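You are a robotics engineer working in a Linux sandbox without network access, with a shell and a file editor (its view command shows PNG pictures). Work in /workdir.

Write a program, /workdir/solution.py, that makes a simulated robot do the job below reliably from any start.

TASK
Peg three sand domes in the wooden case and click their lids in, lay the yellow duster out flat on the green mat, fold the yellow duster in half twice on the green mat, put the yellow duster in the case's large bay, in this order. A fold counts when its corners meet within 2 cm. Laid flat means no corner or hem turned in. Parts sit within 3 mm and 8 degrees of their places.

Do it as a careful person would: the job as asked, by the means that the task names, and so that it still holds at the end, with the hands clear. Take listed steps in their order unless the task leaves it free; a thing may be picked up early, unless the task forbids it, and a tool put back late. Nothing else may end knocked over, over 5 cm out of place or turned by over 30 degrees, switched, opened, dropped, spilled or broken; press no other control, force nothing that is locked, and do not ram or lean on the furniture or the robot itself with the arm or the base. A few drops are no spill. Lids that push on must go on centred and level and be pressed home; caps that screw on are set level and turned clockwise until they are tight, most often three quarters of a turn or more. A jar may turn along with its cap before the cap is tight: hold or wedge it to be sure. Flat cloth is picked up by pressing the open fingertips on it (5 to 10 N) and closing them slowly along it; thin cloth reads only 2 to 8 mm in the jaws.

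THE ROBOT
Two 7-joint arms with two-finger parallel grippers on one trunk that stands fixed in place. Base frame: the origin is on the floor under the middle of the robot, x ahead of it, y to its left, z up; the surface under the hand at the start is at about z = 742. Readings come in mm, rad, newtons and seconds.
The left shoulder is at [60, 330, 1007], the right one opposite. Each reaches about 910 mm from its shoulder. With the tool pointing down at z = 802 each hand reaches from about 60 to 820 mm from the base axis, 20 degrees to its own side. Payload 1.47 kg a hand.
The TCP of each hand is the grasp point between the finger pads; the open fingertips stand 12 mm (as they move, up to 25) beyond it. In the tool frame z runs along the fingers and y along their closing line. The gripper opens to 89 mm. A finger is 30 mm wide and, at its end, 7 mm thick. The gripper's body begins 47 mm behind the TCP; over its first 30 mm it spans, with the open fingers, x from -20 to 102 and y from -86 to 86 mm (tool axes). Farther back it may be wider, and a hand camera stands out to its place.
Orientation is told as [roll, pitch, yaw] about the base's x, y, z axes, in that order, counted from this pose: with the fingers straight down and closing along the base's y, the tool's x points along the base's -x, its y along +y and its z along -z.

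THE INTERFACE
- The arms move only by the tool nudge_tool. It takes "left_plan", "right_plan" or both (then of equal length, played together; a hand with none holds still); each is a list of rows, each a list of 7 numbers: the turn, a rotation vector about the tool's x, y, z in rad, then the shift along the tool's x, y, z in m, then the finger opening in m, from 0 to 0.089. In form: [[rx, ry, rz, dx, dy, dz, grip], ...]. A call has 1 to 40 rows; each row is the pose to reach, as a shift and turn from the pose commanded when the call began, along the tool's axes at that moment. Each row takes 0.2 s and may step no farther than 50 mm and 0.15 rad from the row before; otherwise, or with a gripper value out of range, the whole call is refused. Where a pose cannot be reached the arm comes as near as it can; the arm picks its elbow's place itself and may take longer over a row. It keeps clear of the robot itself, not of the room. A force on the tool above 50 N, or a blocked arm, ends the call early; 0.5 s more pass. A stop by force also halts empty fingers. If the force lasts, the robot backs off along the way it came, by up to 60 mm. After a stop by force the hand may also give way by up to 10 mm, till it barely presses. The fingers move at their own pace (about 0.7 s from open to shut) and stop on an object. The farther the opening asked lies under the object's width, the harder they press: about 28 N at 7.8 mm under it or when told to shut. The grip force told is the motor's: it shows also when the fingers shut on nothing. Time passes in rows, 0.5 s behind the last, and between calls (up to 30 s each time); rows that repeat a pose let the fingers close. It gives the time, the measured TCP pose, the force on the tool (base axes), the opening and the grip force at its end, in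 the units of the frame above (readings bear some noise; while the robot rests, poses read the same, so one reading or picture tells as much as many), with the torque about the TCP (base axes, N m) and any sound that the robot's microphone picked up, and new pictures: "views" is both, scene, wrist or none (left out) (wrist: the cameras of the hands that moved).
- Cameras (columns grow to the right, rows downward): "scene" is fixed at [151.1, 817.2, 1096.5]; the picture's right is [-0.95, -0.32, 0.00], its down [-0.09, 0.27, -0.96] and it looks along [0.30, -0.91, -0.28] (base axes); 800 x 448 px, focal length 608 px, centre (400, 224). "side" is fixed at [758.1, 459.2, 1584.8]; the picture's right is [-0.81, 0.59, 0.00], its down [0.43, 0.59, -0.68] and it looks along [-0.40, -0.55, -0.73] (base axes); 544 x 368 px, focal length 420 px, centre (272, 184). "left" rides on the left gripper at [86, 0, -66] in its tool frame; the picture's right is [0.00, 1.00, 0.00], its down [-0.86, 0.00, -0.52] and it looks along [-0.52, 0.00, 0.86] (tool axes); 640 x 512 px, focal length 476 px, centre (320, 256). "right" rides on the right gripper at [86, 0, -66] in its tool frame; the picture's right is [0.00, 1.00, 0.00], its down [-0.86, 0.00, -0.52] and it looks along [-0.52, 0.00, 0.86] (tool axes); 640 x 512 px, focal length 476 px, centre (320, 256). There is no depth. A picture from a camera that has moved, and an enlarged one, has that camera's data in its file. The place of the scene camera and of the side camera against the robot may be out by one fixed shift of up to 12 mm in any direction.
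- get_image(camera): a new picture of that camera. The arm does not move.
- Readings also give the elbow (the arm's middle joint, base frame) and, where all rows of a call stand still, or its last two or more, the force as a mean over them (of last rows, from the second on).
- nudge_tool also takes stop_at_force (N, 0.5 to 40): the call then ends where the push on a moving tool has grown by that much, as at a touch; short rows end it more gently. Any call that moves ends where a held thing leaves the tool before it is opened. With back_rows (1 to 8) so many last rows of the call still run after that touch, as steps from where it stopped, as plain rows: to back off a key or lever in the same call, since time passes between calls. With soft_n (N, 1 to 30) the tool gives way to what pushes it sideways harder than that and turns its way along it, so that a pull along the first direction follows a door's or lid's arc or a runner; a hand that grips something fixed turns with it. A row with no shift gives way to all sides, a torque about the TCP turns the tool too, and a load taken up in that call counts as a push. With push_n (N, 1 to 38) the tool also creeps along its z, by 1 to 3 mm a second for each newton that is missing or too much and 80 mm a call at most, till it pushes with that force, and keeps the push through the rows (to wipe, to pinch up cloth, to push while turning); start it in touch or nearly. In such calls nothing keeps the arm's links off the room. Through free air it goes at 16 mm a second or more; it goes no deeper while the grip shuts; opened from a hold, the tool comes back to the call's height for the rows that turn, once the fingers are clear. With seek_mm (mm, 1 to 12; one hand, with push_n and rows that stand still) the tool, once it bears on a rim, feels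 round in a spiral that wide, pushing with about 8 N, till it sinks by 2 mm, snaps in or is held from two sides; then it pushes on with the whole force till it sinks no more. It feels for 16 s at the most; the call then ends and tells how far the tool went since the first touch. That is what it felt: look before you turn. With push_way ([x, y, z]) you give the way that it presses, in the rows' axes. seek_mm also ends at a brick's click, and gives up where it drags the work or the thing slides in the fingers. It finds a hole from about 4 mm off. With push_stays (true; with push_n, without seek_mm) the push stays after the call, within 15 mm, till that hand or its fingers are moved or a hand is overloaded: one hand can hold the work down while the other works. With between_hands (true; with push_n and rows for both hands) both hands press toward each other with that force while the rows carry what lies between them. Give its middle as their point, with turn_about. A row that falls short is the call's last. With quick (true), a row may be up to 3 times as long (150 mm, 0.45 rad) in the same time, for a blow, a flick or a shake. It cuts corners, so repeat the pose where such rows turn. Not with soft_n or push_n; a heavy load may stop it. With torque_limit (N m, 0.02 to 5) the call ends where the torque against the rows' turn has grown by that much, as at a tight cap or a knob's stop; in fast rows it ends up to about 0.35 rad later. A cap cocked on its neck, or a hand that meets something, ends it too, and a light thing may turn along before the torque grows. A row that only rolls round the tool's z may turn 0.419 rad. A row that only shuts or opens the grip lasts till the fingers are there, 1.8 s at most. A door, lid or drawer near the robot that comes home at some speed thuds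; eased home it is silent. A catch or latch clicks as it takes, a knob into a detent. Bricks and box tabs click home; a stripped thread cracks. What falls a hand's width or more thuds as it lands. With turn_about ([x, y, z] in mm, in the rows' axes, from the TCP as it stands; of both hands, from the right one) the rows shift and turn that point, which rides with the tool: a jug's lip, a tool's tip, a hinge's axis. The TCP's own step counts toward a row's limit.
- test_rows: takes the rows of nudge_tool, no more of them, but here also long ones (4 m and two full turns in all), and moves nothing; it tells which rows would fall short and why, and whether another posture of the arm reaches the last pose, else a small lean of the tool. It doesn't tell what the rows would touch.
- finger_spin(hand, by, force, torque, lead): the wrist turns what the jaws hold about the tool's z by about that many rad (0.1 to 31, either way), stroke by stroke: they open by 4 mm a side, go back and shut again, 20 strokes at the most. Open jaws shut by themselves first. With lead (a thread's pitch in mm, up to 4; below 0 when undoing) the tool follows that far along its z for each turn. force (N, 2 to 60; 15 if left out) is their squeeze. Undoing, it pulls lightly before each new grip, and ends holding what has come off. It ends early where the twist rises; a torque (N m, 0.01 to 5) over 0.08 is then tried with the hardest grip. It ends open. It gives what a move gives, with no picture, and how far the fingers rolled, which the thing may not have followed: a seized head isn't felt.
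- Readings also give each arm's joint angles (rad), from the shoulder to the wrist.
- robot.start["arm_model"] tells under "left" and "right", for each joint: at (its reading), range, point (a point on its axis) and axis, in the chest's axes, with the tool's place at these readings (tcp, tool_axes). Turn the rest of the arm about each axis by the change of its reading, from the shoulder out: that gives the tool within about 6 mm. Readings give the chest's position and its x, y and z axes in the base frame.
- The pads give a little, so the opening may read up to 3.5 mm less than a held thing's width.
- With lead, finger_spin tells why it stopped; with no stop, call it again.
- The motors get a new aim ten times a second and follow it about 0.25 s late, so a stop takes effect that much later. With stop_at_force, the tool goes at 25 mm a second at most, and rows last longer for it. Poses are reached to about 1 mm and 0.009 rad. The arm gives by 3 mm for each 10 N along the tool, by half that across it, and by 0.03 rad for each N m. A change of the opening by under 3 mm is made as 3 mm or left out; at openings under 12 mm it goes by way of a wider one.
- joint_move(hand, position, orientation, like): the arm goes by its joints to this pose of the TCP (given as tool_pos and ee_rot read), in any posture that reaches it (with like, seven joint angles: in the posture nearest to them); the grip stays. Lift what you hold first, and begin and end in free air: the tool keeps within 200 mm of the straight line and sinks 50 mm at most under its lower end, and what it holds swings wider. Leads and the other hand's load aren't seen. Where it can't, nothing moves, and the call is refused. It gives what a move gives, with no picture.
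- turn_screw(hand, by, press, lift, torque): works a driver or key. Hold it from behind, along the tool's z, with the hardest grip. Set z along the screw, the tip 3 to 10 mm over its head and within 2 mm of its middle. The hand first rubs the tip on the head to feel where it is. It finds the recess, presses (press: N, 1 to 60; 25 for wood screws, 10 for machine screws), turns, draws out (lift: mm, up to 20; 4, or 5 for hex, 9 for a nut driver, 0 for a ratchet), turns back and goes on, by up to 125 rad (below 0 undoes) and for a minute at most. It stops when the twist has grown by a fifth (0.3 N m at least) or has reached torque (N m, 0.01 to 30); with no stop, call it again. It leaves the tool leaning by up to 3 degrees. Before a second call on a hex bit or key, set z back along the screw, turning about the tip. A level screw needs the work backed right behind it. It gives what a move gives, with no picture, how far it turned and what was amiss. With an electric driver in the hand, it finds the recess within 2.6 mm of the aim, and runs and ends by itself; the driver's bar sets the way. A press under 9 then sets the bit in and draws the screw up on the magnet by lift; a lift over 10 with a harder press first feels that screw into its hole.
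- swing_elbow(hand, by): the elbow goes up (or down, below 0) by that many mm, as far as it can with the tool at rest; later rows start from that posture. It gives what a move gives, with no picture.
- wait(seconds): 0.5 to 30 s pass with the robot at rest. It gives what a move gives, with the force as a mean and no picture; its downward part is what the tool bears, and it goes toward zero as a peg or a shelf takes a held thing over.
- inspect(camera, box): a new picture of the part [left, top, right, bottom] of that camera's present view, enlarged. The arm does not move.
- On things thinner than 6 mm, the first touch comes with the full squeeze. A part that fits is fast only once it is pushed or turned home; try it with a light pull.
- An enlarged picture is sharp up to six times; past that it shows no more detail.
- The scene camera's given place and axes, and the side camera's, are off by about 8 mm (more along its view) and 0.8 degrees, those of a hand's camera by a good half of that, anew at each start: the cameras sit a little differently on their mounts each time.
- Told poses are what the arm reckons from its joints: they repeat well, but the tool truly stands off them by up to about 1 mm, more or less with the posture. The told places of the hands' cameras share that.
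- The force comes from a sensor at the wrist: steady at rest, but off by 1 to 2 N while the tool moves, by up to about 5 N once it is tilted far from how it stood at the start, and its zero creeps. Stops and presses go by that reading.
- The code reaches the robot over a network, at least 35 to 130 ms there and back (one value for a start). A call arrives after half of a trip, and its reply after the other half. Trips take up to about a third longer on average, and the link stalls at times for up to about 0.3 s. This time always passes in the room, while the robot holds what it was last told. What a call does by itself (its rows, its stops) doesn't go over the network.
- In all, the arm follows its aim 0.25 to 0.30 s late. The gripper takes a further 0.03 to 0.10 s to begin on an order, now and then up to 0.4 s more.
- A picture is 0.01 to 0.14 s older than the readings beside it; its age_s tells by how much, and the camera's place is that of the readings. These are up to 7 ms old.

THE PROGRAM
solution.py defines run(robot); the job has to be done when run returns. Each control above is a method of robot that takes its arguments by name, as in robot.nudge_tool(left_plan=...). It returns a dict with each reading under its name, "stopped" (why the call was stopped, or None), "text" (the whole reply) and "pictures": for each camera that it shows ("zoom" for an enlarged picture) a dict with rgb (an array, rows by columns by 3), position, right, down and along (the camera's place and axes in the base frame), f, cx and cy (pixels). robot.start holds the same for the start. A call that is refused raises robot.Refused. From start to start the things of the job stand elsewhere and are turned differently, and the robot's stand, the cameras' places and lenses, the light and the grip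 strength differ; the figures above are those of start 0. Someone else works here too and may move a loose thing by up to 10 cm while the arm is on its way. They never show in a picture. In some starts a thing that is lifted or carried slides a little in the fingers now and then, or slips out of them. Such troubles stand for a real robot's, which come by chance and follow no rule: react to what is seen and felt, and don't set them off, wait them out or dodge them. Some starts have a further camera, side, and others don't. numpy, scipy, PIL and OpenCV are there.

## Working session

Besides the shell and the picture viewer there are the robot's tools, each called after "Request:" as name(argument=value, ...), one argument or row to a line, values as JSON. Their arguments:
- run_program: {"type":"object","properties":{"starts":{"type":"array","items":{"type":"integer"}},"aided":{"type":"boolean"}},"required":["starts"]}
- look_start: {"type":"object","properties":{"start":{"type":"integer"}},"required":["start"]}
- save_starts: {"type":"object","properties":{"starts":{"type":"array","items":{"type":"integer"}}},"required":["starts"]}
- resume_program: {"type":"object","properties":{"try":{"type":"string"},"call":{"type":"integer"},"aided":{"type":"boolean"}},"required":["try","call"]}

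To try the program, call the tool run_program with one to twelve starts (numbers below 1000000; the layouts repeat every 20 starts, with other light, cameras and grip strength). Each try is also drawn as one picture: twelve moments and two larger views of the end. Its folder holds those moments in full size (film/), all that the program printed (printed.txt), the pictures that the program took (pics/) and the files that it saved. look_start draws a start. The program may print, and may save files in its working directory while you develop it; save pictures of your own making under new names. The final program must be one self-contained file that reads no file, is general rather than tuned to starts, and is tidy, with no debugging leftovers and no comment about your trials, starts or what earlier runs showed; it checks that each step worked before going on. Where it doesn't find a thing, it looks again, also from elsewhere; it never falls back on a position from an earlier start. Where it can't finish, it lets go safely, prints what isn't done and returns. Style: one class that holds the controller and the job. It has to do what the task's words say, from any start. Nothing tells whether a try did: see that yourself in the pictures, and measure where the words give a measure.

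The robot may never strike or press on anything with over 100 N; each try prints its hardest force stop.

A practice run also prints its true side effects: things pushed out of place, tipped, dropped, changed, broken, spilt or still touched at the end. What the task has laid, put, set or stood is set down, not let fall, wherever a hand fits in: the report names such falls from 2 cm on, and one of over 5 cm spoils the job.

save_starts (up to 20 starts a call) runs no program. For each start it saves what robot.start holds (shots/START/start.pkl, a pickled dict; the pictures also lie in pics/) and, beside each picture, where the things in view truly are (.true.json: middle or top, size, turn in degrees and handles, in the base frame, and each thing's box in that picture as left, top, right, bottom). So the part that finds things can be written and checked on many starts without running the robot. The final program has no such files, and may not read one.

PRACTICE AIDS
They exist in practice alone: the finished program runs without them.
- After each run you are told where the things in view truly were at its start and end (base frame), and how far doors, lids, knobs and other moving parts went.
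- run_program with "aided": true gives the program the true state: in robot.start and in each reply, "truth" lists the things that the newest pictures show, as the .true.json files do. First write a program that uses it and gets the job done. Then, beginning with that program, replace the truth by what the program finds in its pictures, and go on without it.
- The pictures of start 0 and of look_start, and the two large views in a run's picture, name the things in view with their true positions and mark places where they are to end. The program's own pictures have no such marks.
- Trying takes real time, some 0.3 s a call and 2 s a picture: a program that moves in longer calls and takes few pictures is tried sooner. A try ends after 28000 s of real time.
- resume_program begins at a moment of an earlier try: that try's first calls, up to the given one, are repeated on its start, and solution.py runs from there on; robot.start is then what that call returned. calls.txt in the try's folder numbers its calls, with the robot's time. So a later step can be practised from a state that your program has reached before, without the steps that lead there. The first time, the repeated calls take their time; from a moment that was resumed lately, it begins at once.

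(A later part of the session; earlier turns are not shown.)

```bash
cd /workdir; cat src/e_fold.py
```

```text
    # ------------------------------------------------------------------ the duster: folding and stowing

    @staticmethod
    def corner_of(outline, guess, onward, outward, within=(55, 55)):
        """The corner of an outline near guess that points these two ways; None if it has none there."""
        points = (outline - guess) @ np.stack([onward, outward], 1)
        points = points[(abs(points) < within).all(1)]
        if len(points) < 15:
            return None
        back = points[points.sum(1).argmax()] - points
        edges = [points[(back[:, 1 - k] > 10) & (back[:, 1 - k] < 38) & (back[:, k] < 9), k] for k in (0, 1)]
        return guess + np.percentile(edges[0], 80) * onward + np.percentile(edges[1], 80) * outward if min(map(len, edges)) > 3 else None

    def outline_seen(self, hand, name=None):
        """Where a hand's camera sees the duster border on the mat, taking it to lie flat."""
        pic = self.picture(hand, name)
        mask = self.duster_mask(pic)
        if mask is None:
            return np.zeros((0, 2))
        red, _, _ = self.tints(pic)
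        beside_mat = cv2.dilate(((red < 0.15) & (mask == 0)).astype(np.uint8), np.ones((9, 9), np.uint8))
        pixels = np.concatenate(cv2.findContours(mask, cv2.RETR_EXTERNAL, cv2.CHAIN_APPROX_NONE)[0])[:, 0]
        pixels = pixels[(pixels > 1).all(1) & (pixels < np.array(mask.shape[::-1]) - 2).all(1) & (beside_mat[pixels[:, 1], pixels[:, 0]] > 0)]
        return on_plane(pic, pixels, TABLE + 2)[:, :2]

    def hem_of(self, square, way):
        """The side of the duster that faces this way, with each hand's corner of it."""
        k = int(np.argmax((square.corners + np.roll(square.corners, -1, 0)) @ way))
        ends = np.roll(square.corners, -k, 0)[:2]
        inward = perp(unit(ends[1] - ends[0]))
        hem = SimpleNamespace(inward=inward, across=perp(inward) * np.sign(perp(inward) @ [-1, 1]),
                              length=square.sides[1 - k % 2::2].mean(), corners={})
        for h, end in zip(HANDS, sorted(ends, key=lambda end: -end @ hem.across)):
            corner = self.corner_of(square.line, end, -inward, SIGN[h] * hem.across)
            hem.corners[h] = end if corner is None else corner
        hem.breadth = norm(hem.corners['left'] - hem.corners['right'])
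        return hem

    def pose_at(self, hand, point, attitude, opening=0):
        """The pose, or array of poses, with the holding end of the fingertips at point, and no part of them lower."""
        axes, end = axes_of(attitude), self.end[hand]
        rise = PAD / 2 * (abs(axes[..., 2, :1]) + end * axes[..., 2, :1]) + (opening / 2 + 7) * abs(axes[..., 2, 1:2])
        return SimpleNamespace(place=point - axes @ [end * PAD / 2, 0, tip_length(opening)] + UP * rise, attitude=attitude)

    def facing(self, hand, place, way, bias=0.0):
        """The yaw that turns the fingertips' holding ends this way, or the nearest that the wrist allows."""
        easy = self.easy_yaw(hand, place)
        return easy + np.clip(bias + wrap(bearing(-self.end[hand] * way) - easy - bias), -2.75, 2.75)

    def astride(self, hand, corner, into, depth, opening, bias):
        """The most upright pose with a fingertip on either side of a corner, their holding ends lowest."""
        yaw = self.facing(hand, corner, into, bias)
        attitudes = np.c_[np.full(13, yaw), np.outer(np.linspace(0.08, 0.68, 13), self.end[hand] * heading(yaw))]
        places = self.pose_at(hand, at(corner + into * depth, TABLE), attitudes, opening).place
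        lack = self.misfit(hand, places, attitudes)
        k = np.argmin(lack + np.arange(13))
        self.log('astride', hand, np.round(attitudes[k], 2), round(lack[k]))  #dbg
        if lack[k] > 12:
            raise Trouble('a corner is out of reach')
        return SimpleNamespace(place=places[k], attitude=attitudes[k])

    def leanings(self, hand, points, yaw, lean, level=False):
        """The attitudes nearest to a lean in which a hand passes through points, their costs, and the arm at
        each point. Level, both fingertips stay at one height."""
        leans = np.outer(np.arange(-16, 17) * 0.05, heading(yaw)) if level else LEANS[::2]
        attitudes = np.c_[np.full(len(leans), yaw), leans]
        poses = self.pose_at(hand, np.tile(points, (len(attitudes), 1)), np.repeat(attitudes, len(points), 0))
        lack = self.misfit(hand, poses.place, poses.attitude).reshape(len(attitudes), -1).max(1)
        cost = ((leans - lean) ** 2).sum(1) + lack / 15 + 3 * (lack > 15)
        best = np.argsort(cost)[:150]
        return attitudes[best], cost[best], [self.arm(hand, poses.place[best * len(points) + k], attitudes[best]).balls for k in range(len(points))]

    def stance(self, points, yaws, lean=0.0, level=False):
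        """The poses in which both hands pass through their points, leaning apart as nearly so much as they can,
        clear of each other and the room."""
        across = unit((points['left'][-1] - points['right'][-1])[:2])
        (left, left_cost, left_arms), (right, right_cost, right_arms) = (
            self.leanings(h, points[h], yaws[h], -SIGN[h] * across * lean, level) for h in HANDS)
        gap = np.min([(cdist(a.reshape(-1, 3), b.reshape(-1, 3)).reshape(len(a), len(RADII), len(b), -1) - RADII[:, None, None] - RADII).min((1, 3))
                      for a, b in zip(left_arms, right_arms)], 0)
        cost = left_cost[:, None] + right_cost + np.maximum(18 - gap, 0) / 20 + 3 * (gap < 0)
        i, k = np.unravel_index(cost.argmin(), cost.shape)
        self.log('stance cost %.2f gap %.0f' % (cost[i, k], gap[i, k]), np.round([left[i], right[k]], 2).tolist())  #dbg
        if cost[i, k] > 3:
            raise Trouble('the duster is out of reach')
        return {h: [self.pose_at(h, point, attitude) for point in points[h]] for h, attitude in zip(HANDS, (left[i], right[k]))}

    @staticmethod
    def abreast(corners, inward, inset, stations):
        """Both hands' points, inset from two corners, at stations given as (how far inward, how high)."""
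        across = unit(corners['left'] - corners['right'])
        return {h: np.array([at(corners[h] - SIGN[h] * across * inset + inward * u, z) for u, z in stations]) for h in HANDS}

    def carry_cloth(self, ways, **options):
        self.play({h: [(pose.place, pose.attitude, None) for pose in way] for h, way in ways.items()}, **options)
        if not all(self.holds(h) for h in ways):
            raise Trouble('the duster slipped')

    def first_fold(self, square):
        """Hangs the duster by its left hem, lays its lower half out to the right and brings that hem back over it,
        aiming at the corners that the hands see there."""
        hem, held, inset, self.end = self.hem_of(square, np.array([0, 1.0])), 16, 50, dict.fromkeys(HANDS, 0)
        spots = {h: self.spot(hem.corners[h] + hem.inward * held - SIGN[h] * hem.across * 30, bearing(hem.inward),
                              -SIGN[h] * hem.across, neat=True) for h in HANDS}
        inward, across = np.array([0, -1.0]), np.array([-1.0, 0])
        origin = np.array([self.near_x + 35, self.left_y - 45])
        start = {'left': origin, 'right': origin - across * hem.breadth}
        half, hang = hem.length / 2, TABLE + hem.length - 60

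        def stance(corners, inward, stations, level=False, inset=inset):
            yaws = {h: self.easy_yaw(h, corners[h]) + wrap(bearing(inward) - self.easy_yaw(h, corners[h])) for h in HANDS}
            return self.stance(self.abreast(corners, inward, inset, stations), yaws, level=level)

        taking = stance(hem.corners, hem.inward, [(held, TABLE)], True, 30)
        legs = [stance(start, inward, stations) for stations in (
            [(-10, hang - 120), (-75, hang + 12)], [(-75, hang + 2), (20, hang - 16), (80, hang - 32)],
            [(145, hang - 75), (half + 30, TABLE + half - 50), (half - 30, TABLE + 0.58 * half)], [(held + 60, TABLE + 48)])]
        if self.mode['film']: self.true_corners('before')  #dbg
        self.pinch(spots, {h: [self.pose_at(h, at(spots[h].xy, TABLE), taking[h][0].attitude, spots[h].opening)]
                           + [leg[h][-1] for leg in legs] for h in HANDS}, tries=1)
        for attempt in range(3):
            for leg, hold in zip(legs, (3, 0, 0, 1)):
                self.carry_cloth(leg, step=30, hold=hold)
            goal = {h: self.corner_of(self.outline_seen(h, 'corner'), start[h] + inward * 30, -inward, SIGN[h] * across, (90, 30)) for h in HANDS}
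            self.log('corners', np.round(origin), round(hem.breadth), goal)  #dbg
            self.true_corners('look')  #dbg
            if all(corner is not None for corner in goal.values()):
                line = goal['left'] - goal['right']
                if abs(norm(line) - hem.breadth) < 14 and abs(line @ inward) < 25 and (goal['left'] - origin) @ inward < 85:
                    break
            self.log('RELAY')  #dbg
        else:
            raise Trouble('the lower corners do not lie out')
        inward, inset = perp(unit(line)), inset + (norm(line) - hem.breadth) / 2
        self.carry_cloth(stance(goal, inward, [(held + 4, TABLE + 28), (held, TABLE + 23)], True, inset), step=14, hold=1)
        self.say('end', HANDS)  #dbg
        self.true_corners('end')  #dbg
        self.release(spots)
        self.true_corners('released'); self.gaps('released')  #dbg
        ways = self.plan_strokes(np.array([goal[h] + inward * held for h in HANDS]), 68, 28, -2)
        if ways:
            self.stroke(ways, True)

    def take_corners(self, hem, grips, legs, turn=0.0):
        """Squeezes all layers of a hem's corners up between the fingers, one hand after the other, standing so that
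        they can follow these legs and turn outward by so much."""
        self.travel({'right': self.rest_pose('right')}, 860)
        for h in HANDS:
            corner, into = hem.corners[h], unit(hem.inward - SIGN[h] * hem.across)
            for depth, opening in grips:
                pose = self.astride(h, corner, into, depth, opening, -SIGN[h] * turn / 2)
                if h == 'right':
                    self.make_way(pose)
                self.hover({h: opening}, {h: [pose] + [leg[h][-1] for leg in legs]}, 35)
                seen = self.corner_of(self.outline_seen(h, 'astride'), corner, -hem.inward, SIGN[h] * hem.across, (40, 40))
                self.log('corner', h, depth, opening, np.round(corner), None if seen is None else np.round(seen))  #dbg
                if seen is not None:
                    pose.place, corner = pose.place + at(seen - corner, 0), seen
                self.gather({h: pose}, {h: opening}, {h: at(into, 0) * 0.35})
                self.true_corners('pinched'); self.zoom(h, self.fingertip(h), 50, 'pinched')  #dbg
                if self.holds(h):
                    break
            else:
                raise Trouble('a corner was missed')

    def make_way(self, pose):
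        """Leans the left hand about its fingertips until the right one has room at this pose."""
        tip, away = self.fingertip('left'), unit(self.fingertip('left') - pose.place)[:2]
        for lean in np.arange(0, 0.8, 0.1):
            leant = self.best_pose('left', tip, self.attitude['left'][0], -away * lean, flat=False)
            if self.arms_gap(leant, pose) > 30:
                break
        self.log('way', round(lean, 1), round(self.arms_gap(leant, pose)))  #dbg
        self.carry_cloth({'left': [leant]})

    def set_free(self, hem, stroke):
        """Opens the hands, draws them outward over the corners by stroke, and lifts them."""
        self.say('end', HANDS)  #dbg
        self.true_corners('end')  #dbg
        if self.mode['film']: [self.zoom(h, self.fingertip(h), 60, 'end') for h in HANDS]  #dbg
        self.play({h: [(self.place[h] + UP * 13 * abs(axes_of(self.attitude[h])[2, 1]), None, 26)] for h in HANDS}, hold=3)
        if self.mode['film']: self.true_corners('open')  #dbg
        ways = {h: [self.place[h] + at((SIGN[h] * hem.across - 0.25 * hem.inward) * stroke, z) for z in (0, 45)] for h in HANDS}
        for k, step in enumerate((12, 25)):
            self.play({h: [(*self.free_pose(h, ways[h][k], self.attitude[h]), None)] for h in HANDS}, step=step)
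        self.true_corners('freed'); self.gaps('freed')  #dbg

    def smooth(self, hem, side, floor, hand, path, name='smoothed'):
        """Takes the shut fingertips outward over the corners on this side of a hem, along a path given as (how far from
        the corner, how high), and presses them down."""
        corner, into = hem.corners[side], unit(hem.inward - SIGN[side] * hem.across)
        other = HANDS[hand == 'left']
        self.end, easy = {hand: 0}, self.easy_yaw(hand, corner)
        points = np.array([at(corner + into * u, floor + z) for u, z in path])
        attitude = self.leanings(hand, points[[0, -1]], easy + wrap(bearing(perp(into)) - easy, np.pi), 0.0)[0][0]
        way = [self.pose_at(hand, point, attitude) for point in points]
        if self.fingertip(other)[2] < TABLE + 200:
            self.travel({other: self.rest_pose(other)}, 860)
        self.hover({hand: 0}, {hand: way}, 30)
        self.play({hand: [(pose.place, pose.attitude, None) for pose in way]}, step=14)
        self.say('stroked', [hand])  #dbg
        self.press([hand], 5)
        self.say('patted', [hand])  #dbg
        self.lift([hand], 60)
        self.true_corners(name); self.gaps(name); self.zoom(hand, at(corner, floor), 60, name)  #dbg

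    def second_fold(self, square):
        """Lifts the near end over onto the far one, aiming at the corners that the hands see there. The hands lean
        apart and turn outward by half a turn, so that the corners point onward again."""
        hem, far = (self.hem_of(square, np.array([way, 0.0])) for way in (-1, 1))
        held, self.end = 22, {'left': -1, 'right': 1}
        half, arm = hem.length / 2, hem.length / 2 - held
        route = [(-half - 0.8 * arm, 0.45 * arm, 31, 0.2, 0.45), (-half - 0.35 * arm, 0.8 * arm, 33, 0.45, 0.7),
                 (-half + 0.15 * arm, 0.85 * arm, 38, 0.7, 0.9), (-half + 0.6 * arm, 0.62 * arm, 38, 1, 0.9),
                 (-held - 8, 42, 38, 1, 0.9), (-held, 16, 38, 1, 0.9)]

        def stance(u, height, inset, turned, lean):
            points = self.abreast(far.corners, hem.inward, inset, [(u, TABLE + height)])
            yaws = {h: self.facing(h, points[h][0], heading(bearing(hem.inward) + SIGN[h] * np.pi * (turned - 0.25)),
                                   SIGN[h] * np.pi * (turned - 0.5)) for h in HANDS}
            return self.stance(points, yaws, lean)

        legs = [stance(*station) for station in route]
        self.take_corners(hem, ((20, 66), (24, 74), (28, 82)), legs, np.pi)
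        self.carry_cloth({h: [leg[h][0] for leg in legs[:4]] for h in HANDS}, step=25, hold=1)
        outline = self.outline_seen('left', 'corner')
        for h in HANDS:
            seen = self.corner_of(outline, far.corners[h], -far.inward, SIGN[h] * far.across, (40, 35))
            self.log('far', h, np.round(far.corners[h]), seen)  #dbg
            far.corners[h] = far.corners[h] if seen is None else seen
        for station in route[4:]:
            self.carry_cloth(stance(*station), step=14, hold=1)
        self.set_free(far, 45)
        self.smooth(far, 'left', TABLE, 'right', STROKE)
        self.smooth(far, 'left', TABLE, 'right', PATS, 'patted')
        self.smooth(far, 'right', TABLE, 'right', STROKE, 'rightside')

    def slide(self, square, goal):
        """Presses the open fingertips on the folded duster and slides its middle to goal."""
        self.end, easy = {'right': 0}, self.easy_yaw('right', square.centre)
        way = unit(goal - square.centre)
        points = np.array([at(xy + way * 20, TABLE) for xy in (square.centre, goal)])
        attitude = self.leanings('right', points, easy + wrap(bearing(way) - easy, np.pi), 0.0, True)[0][0]
        start, end = (self.pose_at('right', point, attitude, 70) for point in points)
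        self.hover({'right': 70}, {'right': [start, end]}, 50)
        self.play({'right': [(start.place + UP * 12, start.attitude, None)]}, step=20)
        self.press(['right'], 4)
        self.say('press', ['right'])  #dbg
        self.shift(['right'], end.place - start.place, step=14, hold=1, push_n=4)
        self.say('slid', ['right'])  #dbg
        self.lift(['right'], 50)

    def stow(self, square):
        """Hangs the folded duster by its loose corners and lays it in the bay from the divider on."""
        hem, held, inset = self.hem_of(square, np.array([1.0, 0])), 28, 44
        self.end = dict.fromkeys(HANDS, -1)
        bay = SimpleNamespace(inward=-heading(self.case[2]), across=perp(heading(self.case[2])), corners={
            h: placed([BAY_OFFSET + hem.length / 2 + 4, SIGN[h] * hem.breadth / 2], self.case) for h in HANDS})
        hang = CASE_FLOOR + hem.length - held

        def stance(side, stations):
            points = self.abreast(side.corners, side.inward, inset, stations)
            return self.stance(points, {h: self.facing(h, points[h][-1], side.inward - SIGN[h] * side.across) for h in HANDS}, 0.4)

        legs = [stance(hem, [(held + 10, TABLE + 55)]), stance(hem, [(held + 45, hang - 20), (held + 75, hang + 50)]),
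                stance(bay, [(hem.length - 15, hang + 50)]), stance(bay, [(hem.length - 10, hang + 5), (hem.length - 45, hang - 25)]),
                stance(bay, [(held + 45, hang - 65), (held + 10, CASE_FLOOR + 36), (held, CASE_FLOOR + 16)])]
        self.true_corners('before')  #dbg
        self.take_corners(hem, ((26, 76), (30, 84), (36, 88)), legs)
        for leg, step in zip(legs, (20, 25, 25, 15, 15)):
            self.carry_cloth(leg, step=step, hold=1)
            self.say('leg', HANDS)  #dbg
            if self.mode['film']: self.true_corners('leg'); self.peek(self.fingertip('right') - UP * 60, 150, 'leg')  #dbg
        self.set_free(bay, self.mode['free'])
        self.smooth(bay, 'left', CASE_FLOOR, 'left', PATS, 'baypat')

    def folded(self, shape, size, name):
        """The outline of the folded duster, if it has this size (along x, along y); layers that do not meet would
        make it larger."""
        square = shape and self.square_of(shape)
        if square is None:
            raise Trouble('the duster is not folded square')
        along_x = int(abs(unit(square.corners[1] - square.corners[0])[0]) < 0.7)
        over = np.array([square.sides[along_x::2], square.sides[1 - along_x::2]]) - np.array(size)[:, None]
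        self.log('FOLDED', name, np.round(size), 'over', np.round(over).tolist(), 'wavy', round(square.wavy), 'blunt', np.round(square.blunt).tolist(), 'skew', round(square.skew)); self.gaps(name)  #dbg
        if over.max() > 30 or over.min() < -35 or square.wavy > 25:
            raise Trouble("the duster's corners do not meet")
        return square

    def duster_in_bay(self, size):
        middle = placed([BAY_OFFSET, 0], self.case)
        self.travel({'left': (*self.view_pose('left', at(middle, TABLE), 400, -1.5 * np.pi), 89), 'right': self.rest_pose('right')}, 860)
        pic = self.picture('left', 'bay')
        self.case = self.refine_box(pic, CASE_HALF, CASE_TOP, self.case)
        square = self.folded(self.duster_shape(pic, CASE_FLOOR + 6), size, 'bay')
        self.log('in bay', np.round(abs(local(square.line, self.case) - [BAY_OFFSET, 0]).max(0)))  #dbg
        if abs(local(square.line, self.case) - [BAY_OFFSET, 0]).max() > BAY_HALF + 3:
            raise Trouble('the duster hangs over the rim of the bay')

    def put_duster_away(self):
        """Lays the duster flat, folds it twice and stows it; where a step goes wrong, it begins anew."""
        for _ in range(self.mode['attempts']):
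            try:
                square = self.flatten()
                self.log('FLAT')  #dbg
                size = DUSTER[::1 if self.hem_of(square, np.array([0, 1.0])).breadth < SIDE else -1]
                self.first_fold(square)
                self.second_fold(self.folded(self.find_duster('fold1'), size / [1, 2], 'fold1'))
                self.slide(self.folded(self.find_duster('fold2'), size / 2, 'fold2'), np.array([self.near_x + 90, self.left_y - 85]))
                self.look_over()
                self.stow(self.folded(self.find_duster('slid'), size / 2, 'slid'))
                self.duster_in_bay(size / 2)
                return True
            except Trouble as trouble:
                self.log('TROUBLE!', trouble)  #dbg
                self.let_go()
        return False
```

```bash
cd /workdir; cat src/e_cloth.py | head -290
```

```text
    # ------------------------------------------------------------------ the duster: looking and pinching

    def rest_pose(self, hand):
        side = 1 if hand == 'left' else -1
        place = np.array([480.0, self.case[1] + 290 if side > 0 else max(self.wall + 230, self.case[1] - 400), 1040.0])
        return place, np.array([self.easy_yaw(hand, place), 0, 0]), 89

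    def find_duster(self, name='top'):
        """Looks down on the mat beside the case, and again from elsewhere until the whole duster shows."""
        over = np.array([self.near_x + 180, self.case[1] - 305])
        for attempt in range(5):
            pose = self.view_pose('right', at(over, TABLE), 560, -1.5 * np.pi)
            self.travel({'left': self.rest_pose('left'), 'right': (*pose, 89)}, 860)
            for h in HANDS:
                self.tidy_arm(h)
            self.open_wide('right')
            shape = self.duster_shape(self.picture('right', name))
            self.cloth_truth()  #dbg
            if shape is not None and shape.cut is None:
                return shape
            self.log('look again', None if shape is None else shape.cut)  #dbg
            aim = shape.cut if shape is not None else self.case[:2] + [100 * attempt - 100, -100]
            over = over + unit(aim - over) * 90
        raise Trouble('the duster is not to be seen whole')

    @staticmethod
    def spot(xy, ridge, inward, opening=40, play=0.0, neat=False, deeper=None, most=np.inf):
        """A place to pinch: the way its ridge will run (give or take play) and the way into the cloth. In a neat
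        pinch the inner finger stays put, and the ridge is spread out afterwards. The spot moves by deeper for each
        mm more of opening; a pinch thicker than most has caught a second layer."""
        return SimpleNamespace(xy=xy, ridge=ridge, inward=inward, opening=opening, play=play, neat=neat, most=most,
                               deeper=inward / 2 if deeper is None else deeper, shut=xy + neat * inward * opening / 2)

    def pinch_poses(self, hand, spot):
        """The ways in which a hand can stand on a spot with its fingers' faces along the spot's ridge."""
        found, easy = [], self.easy_yaw(hand, spot.xy)
        floor = min(self.ground(spot.xy, 0), CASE_FLOOR)
        tips = UP * tip_length(spot.opening)
        fingers = tips + [[x, s * (spot.opening / 2 + y), z] for x in (-16, 16) for s in (-1, 1) for y, z in ((8, 0), (20, -25))]
        for half_turn, off in itertools.product((0, 1, -1), (0, 0.25, -0.25, 0.5, -0.5, 0.8, -0.8, 1.2, -1.2, 1.57)):
            if abs(off) <= spot.play:
                yaw = easy + wrap(spot.ridge - easy, np.pi) + half_turn * np.pi + off
                pose = self.best_pose(hand, at(spot.xy, floor), yaw, leans=np.outer(np.arange(-12, 16) * -0.05, heading(yaw)))
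                pose.cost = 2 * pose.cost + abs(off) + 0.15 * abs(yaw - easy)
                axes = axes_of(pose.attitude)
                pose.place = pose.place + axes @ (FINGERTIP - tips)
                outer = pose.place + fingers @ axes.T
                if pose.lack < 6 and (self.ground(outer[:, :2], 6) <= np.maximum(outer[:, 2], floor)).all():
                    found.append(pose)
        return sorted(found, key=lambda pose: pose.cost)[:5]

    def hover(self, openings, ways, clear=45):
        """Brings the hands over the first poses of their ways, ready to follow them."""
        self.travel({h: (*self.free_pose(h, way[0].place + UP * clear, way[0].attitude), openings[h]) for h, way in ways.items()}, 850)
        for h, way in ways.items():
            self.mind_elbow(h, [(pose.place, pose.attitude) for pose in way] + [(way[-1].place + UP * 60, way[-1].attitude)])

    def press(self, hands, force):
        """Lowers fingertips that stand just over the cloth until they press on it."""
        for _ in range(3):
            self.shift(hands, 0, push_n=force, hold=3)
            hands = [h for h in hands if self.read(h, 'wrist_force')[2] < 0.65 * force]
            if not hands:
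                return

    def work_fingers(self, openings, drifts, force):
        """Slowly opens or shuts fingertips that press on the cloth, while each hand moves by its drift. The fingers
        grow longer as they shut, so the hands make up for that."""
        steps = int(max(abs(opening - self.grip[h]) for h, opening in openings.items()) // 6.5) + 1
        ways = {}
        for h, opening in openings.items():
            first, along = self.grip[h], axes_of(self.attitude[h])[:, 2] * (1 if opening > self.grip[h] else 0.7)
            ways[h] = [(self.place[h] + drifts[h] * (w - first) / (opening - first) + along * (tip_length(first) - tip_length(w)), None, w)
                       for w in np.maximum(np.linspace(first, opening, steps + 1)[1:], 12)]
        self.play(ways, hold=1, push_n=force)

    def gather(self, poses, openings, drifts):
        """Presses the open fingertips down at these poses, shuts them slowly and lifts them a little. Meanwhile each
        hand moves by its drift times the way of a finger."""
        hands = list(poses)
        self.play({h: [(pose.place + UP * 25, pose.attitude, openings[h]), (pose.place + UP * 5, None, None)]
                   for h, pose in poses.items()}, step=25)
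        self.press(hands, 7)
        self.say('press', hands)  #dbg
        self.work_fingers(dict.fromkeys(hands, 12), {h: drifts[h] * (openings[h] - 12) / 2 for h in hands}, 7)
        self.say('worked', hands)  #dbg
        stalled = hands
        for drift, opening in ((5, 7), (0, 0), (0, 0)):
            self.play({h: [(self.place[h] + UP * 3 + drifts[h] * drift, None, opening), (None, None, None), (None, None, 0)] for h in stalled})
            self.say('shut', stalled)  #dbg
            stalled = [h for h in stalled if self.read(h, 'finger_force') < 14 and self.read(h, 'width') > 5]
            if not stalled:
                break
        self.lift(hands, 25)
        self.say('lifted', hands)  #dbg

    def pinch(self, spots, ways, clear=45, tries=4):
        """Pinches up a ridge of cloth at each spot. A hand that misses tries again with a larger bite, and one that
        has caught two layers with a smaller one."""
        hands, places = list(spots), {h: ways[h][0].place for h in spots}
        self.hover({h: spots[h].opening for h in hands}, ways, clear)
        for h, spot in spots.items():
            spot.outer = -np.sign(axes_of(ways[h][0].attitude)[:2, 1] @ spot.inward)
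        for attempt in range(tries):
            self.gather({h: SimpleNamespace(place=places[h], attitude=ways[h][0].attitude) for h in hands},
                        {h: spots[h].opening for h in hands}, {h: -self.outward(h, spots[h]) * spots[h].neat for h in hands})
            widths = {h: self.read(h, 'width') for h in hands}
            hands = [h for h in hands if widths[h] < 1.8 or (widths[h] > spots[h].most and attempt < 2)]
            if not hands:
                return
            self.log('MISS', hands, widths)  #dbg
            held = {h: spots[h] for h in (hands if attempt < tries - 1 else spots) if self.holds(h)}
            if held:
                self.shift(held, -UP * 24, step=13)
                self.spread(held)
            for h in hands:
                bite = -8 if widths[h] >= 1.8 else 8 if spots[h].opening >= 40 else 5
                spots[h].opening, places[h] = spots[h].opening + bite, places[h] + at(spots[h].deeper * bite, 0)
        self.lift(list(spots), 45)
        raise Trouble('a pinch missed')

    def outward(self, hand, spot):
        """The level way from the inner finger to the outer one."""
        return at(unit(axes_of(self.attitude[hand])[:2, 1]), 0) * spot.outer

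    def lift(self, hands, by):
        """Raises the hands, also where something slips from them on the way."""
        ways = {h: [(*self.free_pose(h, self.place[h] + UP * by, self.attitude[h]), None)] if by > 30
                else [(self.place[h] + UP * by, None, None)] for h in hands}
        for _ in range(3):
            try:
                return self.play(ways, step=15)
            except Trouble as trouble:
                if 'left the tool' not in str(trouble):
                    raise

    def holds(self, hand):
        return self.grip[hand] < 5 and self.read(hand, 'width') > 0.6

    def spread(self, spots, sweep=0):
        """Undoes pinches: the fingers press and open, in a neat pinch the outer one alone, and move outward by sweep."""
        self.press(spots, 4)
        openings = {h: spot.opening + 8 for h, spot in spots.items()}
        self.work_fingers(openings, {h: self.outward(h, spot) * (spot.neat * openings[h] / 2 + sweep) for h, spot in spots.items()}, 4)
        self.say('spread', spots)  #dbg

    def canted(self, hand, tip, outward):
        """A pose with the fingertips at tip, and the outer one a little lower than the inner where the arm allows."""
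        yaw, lean = self.attitude[hand][0], self.attitude[hand][1:]
        leans = np.outer(np.arange(-15, 16) * 0.05, heading(yaw)) - self.mode['cant'] * outward[:2]
        pose = self.best_pose(hand, tip, yaw, leans[norm(leans - lean).argmin()], leans)
        return pose if pose.lack < 10 else self.best_pose(hand, tip, yaw, lean)

    def release(self, spots, onward=None):
        """Lets go of cloth that lies. Either the ridges are tipped over by that much in the way of the drag, or the
        hands land inward, so that the loose corners trail under the outer fingers, and these spread the ridges out."""
        if onward is None:
            sweep, out = self.mode['sweep'], {h: self.outward(h, spot) for h, spot in spots.items()}
            self.carry_cloth({h: [self.canted(h, at(self.fingertip(h) - out[h] * sweep, TABLE + 5), out[h])] for h in spots}, step=7)
            self.true_corners('landed')  #dbg
            self.spread(spots, sweep)
        else:
            self.shift(spots, -UP * 10, step=7)
            self.play({h: [(None, None, 20), (self.place[h] + UP * 6, None, None),
                           (*self.free_pose(h, self.place[h] + at(onward, 9), self.attitude[h]), None)] for h in spots}, step=14)
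        self.lift(list(spots), 45)

    def let_go(self):
        """Lays whatever cloth the hands still hold on the mat, opens them and lifts them clear."""
        for _ in range(4):
            try:
                holding = [h for h in HANDS if self.holds(h)]
                if len(holding) == 1 and self.fingertip(holding[0])[2] > TABLE + 120:
                    other = HANDS[holding[0] == 'left']
                    self.travel({other: self.rest_pose(other)}, 860)
                    above = at([self.near_x + 170, self.left_y - 130], self.fingertip(holding[0])[2])
                    self.carry_cloth({holding[0]: [self.best_pose(holding[0], above, self.attitude[holding[0]][0])]}, step=35)
                if holding:
                    tips = {h: self.fingertip(h) for h in holding}
                    self.carry_cloth({h: [self.best_pose(h, at(tip, self.ground(tip[:2], 25) + 20), self.attitude[h][0], self.attitude[h][1:])]
                                      for h, tip in tips.items()}, step=35)
                    self.shift(holding, 0, grip=30, hold=1)
                for h in HANDS:
                    if self.fingertip(h)[2] < TABLE + 80:
                        self.lift([h], 60)
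                return
            except Trouble as trouble:
                self.log('TROUBLE again', trouble)  #dbg
        self.shift(HANDS, UP * 20, grip=30, hold=1)

    # ------------------------------------------------------------------ the duster: laying

    def lay_by_one(self, spot):
        """Hangs the duster from one spot and drags it out on the mat, so that a corner trails on the left.
        Gives the place where the hand let go, or None if the spot is out of reach."""
        start, end = np.array([self.near_x + 50, self.left_y - 15]), np.array([self.near_x + 290, self.left_y - 360])
        best = None
        for pose in self.pinch_poses('right', spot):
            yaw = pose.attitude[0]
            turn = np.clip(self.easy_yaw('right', end) - yaw, -1, 1)
            way = [self.best_pose('right', tip, yaw + turn * s) for s, tip in
                   ((0.2, at(spot.xy, TABLE + 230)), (1, at(start, TABLE + 455)),
                    (1, at((start + end) / 2, TABLE + 230)), (1, at(end, TABLE + 18)))]
            cost = pose.cost + sum(p.cost for p in way) / 4
            if max(p.lack for p in way) < 15 and (best is None or cost < best[0]):
                best = cost, pose, way
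        if best is None:
            return None
        _, pose, way = best
        self.pinch({'right': spot}, {'right': [pose] + way}, clear=90)
        self.play({'right': [(p.place, p.attitude, None) for p in way[:2]]}, hold=2)
        self.play({'right': [(p.place, p.attitude, None) for p in way[2:]]}, step=38)
        self.say('laid', ['right'])  #dbg
        self.release({'right': spot}, unit(end - start) * 22)
        return end

    @staticmethod
    def lay(end, drag, length, longest, tip=None, from_left=False):
        """A two-handed lay: where it ends, whether it is dragged away from the robot (1) or towards it (-1), the
        length that hangs below the hands, the most that may lie between them, and how far the pinches are tipped over."""
        return SimpleNamespace(end=np.array(end), drag=np.array([drag, 0.0]), length=length, longest=longest, tip=tip, from_left=from_left)

    @staticmethod
    def stations(held, lay, span):
        """The stations from the pinch up to where the cloth hangs, and from there down to where it lies."""
        middle, angle = (held['left'] + held['right']) / 2, bearing(held['left'] - held['right'])
        turn = wrap(np.pi / 2 - angle)
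        end = lay.end - [0, span / 2 * lay.from_left]
        hang = end - lay.drag * (lay.length + 30)
        up = [(middle + (hang - middle) * onward ** 2, angle + turn * onward, TABLE + 25 + lay.length * rise, turn * onward)
              for onward, rise in ((0.25, 0.34), (0.5, 0.68), (0.75, 1), (1, 1))]
        down = [(hang + (end - hang) * s, angle + turn, TABLE + height, turn) for s, height in
                ((0, lay.length + 22), (0.33, lay.length * 0.7), (0.66, lay.length * 0.36), (0.9, 30), (1, 13 if lay.tip else 20))]
        return up, down

    def pair_way(self, hand, yaw, stations, span):
        """A hand's poses at stations (middle, direction from right to left, height, turn from the pinch)."""
        return [self.best_pose(hand, at(middle + SIGN[hand] * heading(angle) * span / 2, z), yaw + turn) for middle, angle, z, turn in stations]

    def plan_pair(self, spots, lay=None):
        """Chooses how two hands stand on their spots so that both can follow the whole lay; None if they cannot."""
        held = {h: spots[h].shut for h in HANDS}
        near = norm(held['left'] - held['right'])
        choices = {}
        for h in HANDS:
            choices[h] = []
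            for pose in self.pinch_poses(h, spots[h]):
                way = [pose]
                for part, span in enumerate((near, max(near, lay.longest - 8)) if lay else ()):
                    way += self.pair_way(h, pose.attitude[0], self.stations(held, lay, span)[part], span)
                if max(p.lack for p in way) < 15:
                    choices[h].append((pose.cost + np.mean([p.cost for p in way]), way))
        best = None
        for (left_cost, left), (right_cost, right) in itertools.product(*choices.values()):
            gap = min(self.arms_gap(a, b) for a, b in zip(left, right))
            cost = left_cost + right_cost + max(20 - gap, 0) / 20
            if gap > -2 and (best is None or cost < best.cost):
                best = SimpleNamespace(cost=cost, gap=gap, spots=spots, lay=lay, ways={'left': left, 'right': right})
        return best

    def lay_by_two(self, plan, slack=1.0):
        """Pinches, hangs the duster taut between the hands and drags it down onto its place."""
        spots, lay = plan.spots, plan.lay
        self.log('plan cost %.2f gap %.0f' % (plan.cost, plan.gap))  #dbg
        self.pinch(spots, plan.ways)
        yaws = {h: plan.ways[h][0].attitude[0] for h in HANDS}
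        held = {h: self.fingertip(h)[:2] for h in HANDS}
        span = norm(held['left'] - held['right']) - slack

        def follow(stations, **options):
            self.carry_cloth({h: self.pair_way(h, yaws[h], stations, span) for h in HANDS}, **options)

        up = self.stations(held, lay, max(span, lay.longest - 40))[0]
        follow(up, step=40, hold=1)
        self.say('up', HANDS)  #dbg
        if lay.longest > span:
            slack, span = span, lay.longest
            follow(up[-1:], stop_at_force=2.5)
            self.say('taut from %.0f to %.0f' % (slack, norm(self.fingertip('left') - self.fingertip('right'))), HANDS)  #dbg
            span = max(slack, norm(self.fingertip('left') - self.fingertip('right')) - 8)
        down = self.stations(held, lay, span)[1]
        follow(down[:1], hold=2)
        if self.mode['film']: self.picture('left', 'hang'); self.picture('right', 'hang'); self.cloth_truth()  #dbg
        follow(down[1:], step=32)
        self.say('laid', HANDS)  #dbg
        self.release(spots, lay.tip and lay.drag * lay.tip)

    def both_ways(self, a, b):
        """Two places as (left hand's, right hand's), the likelier order first."""
        middle = (a.point + b.point) / 2
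```

```bash
cd /workdir; cat src/e_cloth.py | tail -n +291
```

```text
        across = perp(sum(unit(middle - self.shoulder[h][:2]) for h in HANDS))
        return [(a, b), (b, a)][::1 if (a.point - b.point) @ across > 0 else -1]

    # ------------------------------------------------------------------ the duster: unfolding

    def tip_near(self, shape, index):
        """The outline's tip at this index, or a blunt one made there."""
        point = shape.line[index]
        near = [t for t in shape.tips if norm(t.point - point) < 22]
        if not near:
            near = [SimpleNamespace(index=index, point=point, real=0.0, blunt=10.0, inward=unit(shape.centre - point))]
            shape.tips += near
        return min(near, key=lambda t: norm(t.point - point))

    def plan_ends(self, shape, head):
        """A lay by the corner that trailed behind one hand and by the duster's other end."""
        first = self.tip_near(shape, np.argmax(norm(shape.line - head)))
        last = self.tip_near(shape, np.argmax(norm(shape.line - first.point)))
        for left, right in self.both_ways(first, last):
            across = unit(left.point - right.point)
            spots = {h: self.spot(t.point + unit(t.inward + s * across) * 28, bearing(across), s * across, play=1.57)
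                     for h, t, s in (('left', left, -1), ('right', right, 1))}
            plan = self.plan_pair(spots, self.lay([self.near_x + 25, self.left_y - 20], -1, 0.92 * SIDE, 1.35 * SIDE, 22, True))
            if plan:
                plan.likely = [(np.array([1, 0]), 1.0)] + [
                    (unit([-0.3, s]), 0.8 if t is first else 0.35) for t, s in ((left, 1), (right, -1))]
                return plan
        return None

    def plan_hem(self, shape, likely, over):
        """A lay by two neighbouring corners. The outline's tips may be where a fold meets a hem; likely tells in
        which ways the last lay has put true corners outermost, and how surely."""
        openness = np.clip((shape.area / DUSTER.prod() - 0.5) / 0.3, 0.25, 0.8)
        known = [(self.tip_near(shape, np.argmax(shape.line @ way)), value) for way, value in likely]
        for tip in shape.tips:
            tip.trust = max([openness * tip.real] + [value + 0.3 * tip.real for t, value in known if t is tip])
        found = []
        for a, b in itertools.permutations(shape.tips, 2):
            between = np.roll(shape.line, -a.index, 0)[:(b.index - a.index) % len(shape.line)]
            chord = norm(b.point - a.point)
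            if 0.6 * SIDE < chord < 1.12 * SIDE and 2 * len(between) < 1.4 * chord:
                bow = abs(cross(between - a.point, unit(b.point - a.point))).max()
                found.append((a.trust + b.trust - bow / 80 - max(abs(chord - 0.97 * SIDE) - 20, 0) / 100, a, b))
        for score, a, b in sorted(found, key=lambda f: -f[0]):
            self.log('hem', np.round(a.point), np.round(b.point), round(score, 2), round(a.real, 1), round(b.real, 1))  #dbg
            inward = perp(unit(b.point - a.point))
            plans = [self.plan_drag(left, right, inward, over, 3.2 if openness < 0.3 else np.inf) for left, right in self.both_ways(a, b) if score > 0.7]
            if any(plans):
                return min(filter(None, plans), key=lambda plan: plan.cost + 0.5 * plan.lay.drag[0])
        return None

    def plan_drag(self, left, right, inward, over, most):
        """A lay with the hem ahead, and with the same face up unless the duster is to be turned over."""
        across = unit(left.point - right.point)
        onward = np.sign(cross(across, inward)) * (-1 if over else 1)
        spots = {'left': self.corner_spot(left, -across, inward, most), 'right': self.corner_spot(right, across, inward, most)}
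        x = self.near_x + 15 + 30 * over if onward < 0 else max(self.near_x - 25, self.mat[0] + 20) + SIDE + 15 - 30 * over
        plan = self.plan_pair(spots, self.lay([x, self.left_y - SIDE / 2 - 22], onward, SIDE - 15, SIDE - 20, 50 if over else None))
        if plan:
            plan.likely = [(unit([-onward, s]), 0.7) for s in (0.8, -0.8)] + [
                (unit([onward, s]), min(0.4, 0.4 * tip.trust)) for tip, s in ((left, 1), (right, -1))]
        return plan

    def corner_spot(self, tip, along, inward, most):
        if tip.real > 0.5:
            return self.spot(tip.corner + along * 30 + inward * 15, bearing(inward), along, 40, 0.5, True, along / 2 + 0.7 * inward, most)
        into = unit(2 * tip.inward + inward + along)
        return self.spot(tip.point + into * 32, bearing(perp(into)), into, play=1.2, neat=True)

    def single_spots(self, shape, anywhere):
        """Spots to hang the duster from: the outline's far tips, unless anywhere will do, then any part of its rim."""
        for tip in sorted(shape.tips, key=lambda t: -norm(t.point - shape.centre) * self.random.uniform(0.6, 1)) * (not anywhere):
            yield self.spot(tip.point + tip.inward * 26, bearing(tip.inward), tip.inward, play=1.57)
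        for point in self.random.permutation(shape.line[::15]):
            inward = unit(shape.centre - point)
            yield self.spot(point + inward * 26, bearing(inward), inward, play=1.57)

    def pull_hem(self, square, way):
        """Presses two fingertips on the corners of the far hem (way 1) or the near one (-1), and draws them outward
        and apart. Tells whether they were in reach."""
        k = int(np.argmax((square.corners + np.roll(square.corners, -1, 0))[:, 0] * way))
        corners = np.roll(square.corners, -k, 0)
        inward = perp(unit(corners[1] - corners[0]))
        ends = [SimpleNamespace(point=p, blunt=b) for p, b in zip(corners[:2], np.roll(square.blunt, -k))]
        left, right = self.both_ways(*ends)[0]
        across = unit(left.point - right.point)
        spots = {h: self.spot(end.point + unit(inward - s * across) * (17 + end.blunt), bearing(inward), inward, 0, play=0.8)
                 for h, end, s in (('left', left, 1), ('right', right, -1))}
        plan = self.plan_pair(spots)
        if plan is None:
            return False
        room = corners[:2, 0].min() - self.near_x + 5 if way < 0 else self.near_x + 410 - corners[:2, 0].max()
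        onward = -inward * np.clip(room, 0, 75)
        apart = across * (max(square.sides[k - 2] - square.sides[k], 0) + left.blunt + right.blunt + 8) / 2
        for h, s in zip(HANDS, (1, -1)):
            attitude = plan.ways[h][0].attitude
            plan.ways[h].append(self.best_pose(h, at(spots[h].xy + onward + s * apart, TABLE), attitude[0], attitude[1:],
                                               np.outer(np.arange(-15, 16) * 0.05, heading(attitude[0]))))
        self.hover(dict.fromkeys(HANDS, 0), plan.ways)
        self.play({h: [(start.place + UP * 5, start.attitude, None)] for h, (start, _) in plan.ways.items()}, step=22)
        self.press(HANDS, 4)
        self.say('press', HANDS)  #dbg
        self.play({h: [(self.place[h] + end.place - start.place, end.attitude, None)] for h, (start, end) in plan.ways.items()},
                  step=12, hold=1, push_n=4)
        self.say('pulled', HANDS)  #dbg
        self.lift(HANDS, 45)
        return True

    def short_lines(self, square):
        """Lines across the duster: where they leave its outline, the length that they lack, and whether they run along
        the weave. Those that lack the most come first."""
        a, b, c, d = square.corners
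        shares = np.linspace(0.045, 0.955, 5)[:, None]
        longer = square.sides[::2].max() > square.sides[1::2].max()
        lines = [(a, c, norm(c - a) + 3, False), (b, d, norm(d - b) + 3, False)]
        for (p, q, r, s), length in zip(((a, b, d, c), (b, c, a, d)), DUSTER[::1 if longer else -1]):
            lines += [(u, v, length, True) for u, v in zip(p + shares * (q - p), r + shares * (s - r))]
        found = []
        for u, v, length, straight in lines:
            near = square.line[abs(cross(square.line - u, unit(v - u))) < 5]
            if len(near) > 1:
                ends = near[[(near @ (v - u)).argmin(), (near @ (v - u)).argmax()]]
                found.append((ends, length - norm(ends[1] - ends[0]), straight))
        self.log('lacks', [round(f[1]) for f in found])  #dbg
        return sorted((line for line in found if line[1] > 8), key=lambda line: -line[1])

    def plan_strokes(self, ends, hold, start, beyond):
        """The hands' poses near both ends of a line: where they hold the duster down, and from where to where they
        stroke it outward. None if there is no room for them."""
        ends = min((dict(zip(HANDS, ends[::way])) for way in (1, -1)), key=lambda e: sum(norm(e[h] - self.shoulder[h][:2]) ** 4 for h in HANDS))
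        points, yaws, self.end = {}, {}, dict.fromkeys(HANDS, 0)
        for h, other in (HANDS, HANDS[::-1]):
            out, easy = unit(ends[h] - ends[other]), self.easy_yaw(h, ends[h])
            clear = [xy for xy in ends[h] + np.linspace(-20, beyond, 12)[:, None] * out if self.ground(xy, 24) == TABLE and xy[0] > self.mat[0] + 10]
            if not clear:
                return None
            places = ends[h] - hold * out, ends[h] - start * out, clear[-1]
            points[h] = np.array([at(xy, TABLE) for xy in places] + [at(places[0], TABLE + 80), at(places[2], TABLE + 40)])
            yaws[h] = easy + wrap(bearing(perp(out)) - easy, np.pi)
        try:
            return {h: way[:3] for h, way in self.stance(points, yaws).items()}
        except Trouble:
            return None

    def stroke(self, ways, pressed):
        """Each hand in turn strokes outward while the other holds the duster down. Across the weave, where cloth
        gives, the fingertips only brush it and then pat it."""
        self.hover(dict.fromkeys(HANDS, 0), ways)
        for h, other in (HANDS, HANDS[::-1]):
            start, end = ways[h][1:]
            self.play({g: [(pose.place + UP * z, None, None) for z in (35, 6)] for g, pose in ((h, start), (other, ways[other][0]))}, step=25)
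            self.press(HANDS, 3)
            self.press([other], 8)
            self.say('held', HANDS)  #dbg
            if pressed:
                self.shift([h], end.place - start.place, step=10, hold=1, push_n=3)
            else:
                self.shift([h], UP * 3)
                self.shift([h], end.place - start.place, step=12)
                self.press([h], 3)
            self.say('stroked', HANDS)  #dbg
            self.lift(HANDS, 30)

    def brush(self, square):
        """Strokes outward over both ends of the duster's shortest line, to open what is turned in on top there.
        Tells whether there was such a line."""
        for ends, lack, straight in self.short_lines(square):
            start = np.clip(lack + 25, 45, 75)
            ways = self.plan_strokes(ends, max(start, 60), start, min(lack + 8, 50) if straight else min(lack - 8, 40))
            if ways:
                self.log('line', np.round(ends).tolist(), round(lack), straight)  #dbg
                self.stroke(ways, straight)
                return True
        return False

    @staticmethod
    def flaw(square):
        """By how many mm the outline falls short of that of a flat rectangle."""
        if square is None:
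            return np.inf
        return max(square.wavy, square.blunt.max() - 2, abs(square.sides[:2] - square.sides[2:]).max() / 2, square.skew / 5,
                   DUSTER.sum() + 4 - square.sides.sum() / 2)

    def flatten(self):
        """Works the duster open by turns of hanging and dragging it, then smooths it; gives its outline. What stays
        turned in is underneath, and comes on top when the duster is turned over."""
        head, likely, chores, before = None, [], [], np.inf
        hangs = closed_lays = open_lays = 0
        for turn in range(self.mode['rounds']):
            try:
                shape = self.find_duster()
                square = self.square_of(shape)
                flaw = self.flaw(square)
                self.log('ROUND after %.0f' % flaw, 'area', round(shape.area), square and ('sides', np.round(square.sides).tolist(), 'wavy', round(square.wavy), 'blunt', np.round(square.blunt).tolist(), 'skew', round(square.skew)))  #dbg
                if flaw < 7 + min(open_lays + 2 * (not chores), 4):
                    if square.centre[0] < self.near_x + 205 or not self.pull_hem(square, -1):
                        return square
                    self.log('DO nearer')  #dbg
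                    continue
                if chores[:1] == ['again'] and flaw > before - 3:
                    chores = [chore for chore in chores if chore != 'again']
                done, before = False, flaw
                while chores and flaw < 65 and not done:
                    chore = chores.pop(0)
                    done = self.brush(square) if chore in ('stroke', 'again') else (chore > 0 or flaw < 25) and self.pull_hem(square, chore)
                if done:
                    self.log('DO', chore)  #dbg
                    continue
                closed_lays = 0 if shape.area > 0.7 * DUSTER.prod() else closed_lays
                open_lays = open_lays + 1 if flaw < 45 else 0
                if head is not None:
                    plan, slack = self.plan_ends(shape, head), 25
                else:
                    plan, slack = self.plan_hem(shape, likely, open_lays % 3 == self.mode['over']) if closed_lays < 2 else None, 4
                self.log('DO', 'one' if plan is None else 'hem%+d' % plan.lay.drag[0] + ' over' * bool(plan.lay.tip) if head is None else 'ends')  #dbg
                hem, head, likely, chores = head is None, None, [], []
                if plan:
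                    closed_lays += hem
                    self.lay_by_two(plan, slack)
                    likely, strokes = plan.likely, ['stroke', 'again', 'again']
                    chores = strokes + [1, -1] if plan.lay.tip else [1] + strokes + [-1] if plan.lay.drag[0] < 0 else []
                else:
                    hangs, closed_lays = hangs + 1, 0
                    head = next((end for end in map(self.lay_by_one, self.single_spots(shape, hangs % 2 == 0)) if end is not None), None)
            except Trouble as trouble:
                self.log('TROUBLE', trouble)  #dbg
                self.let_go()
        raise Trouble('the duster does not come flat')
```

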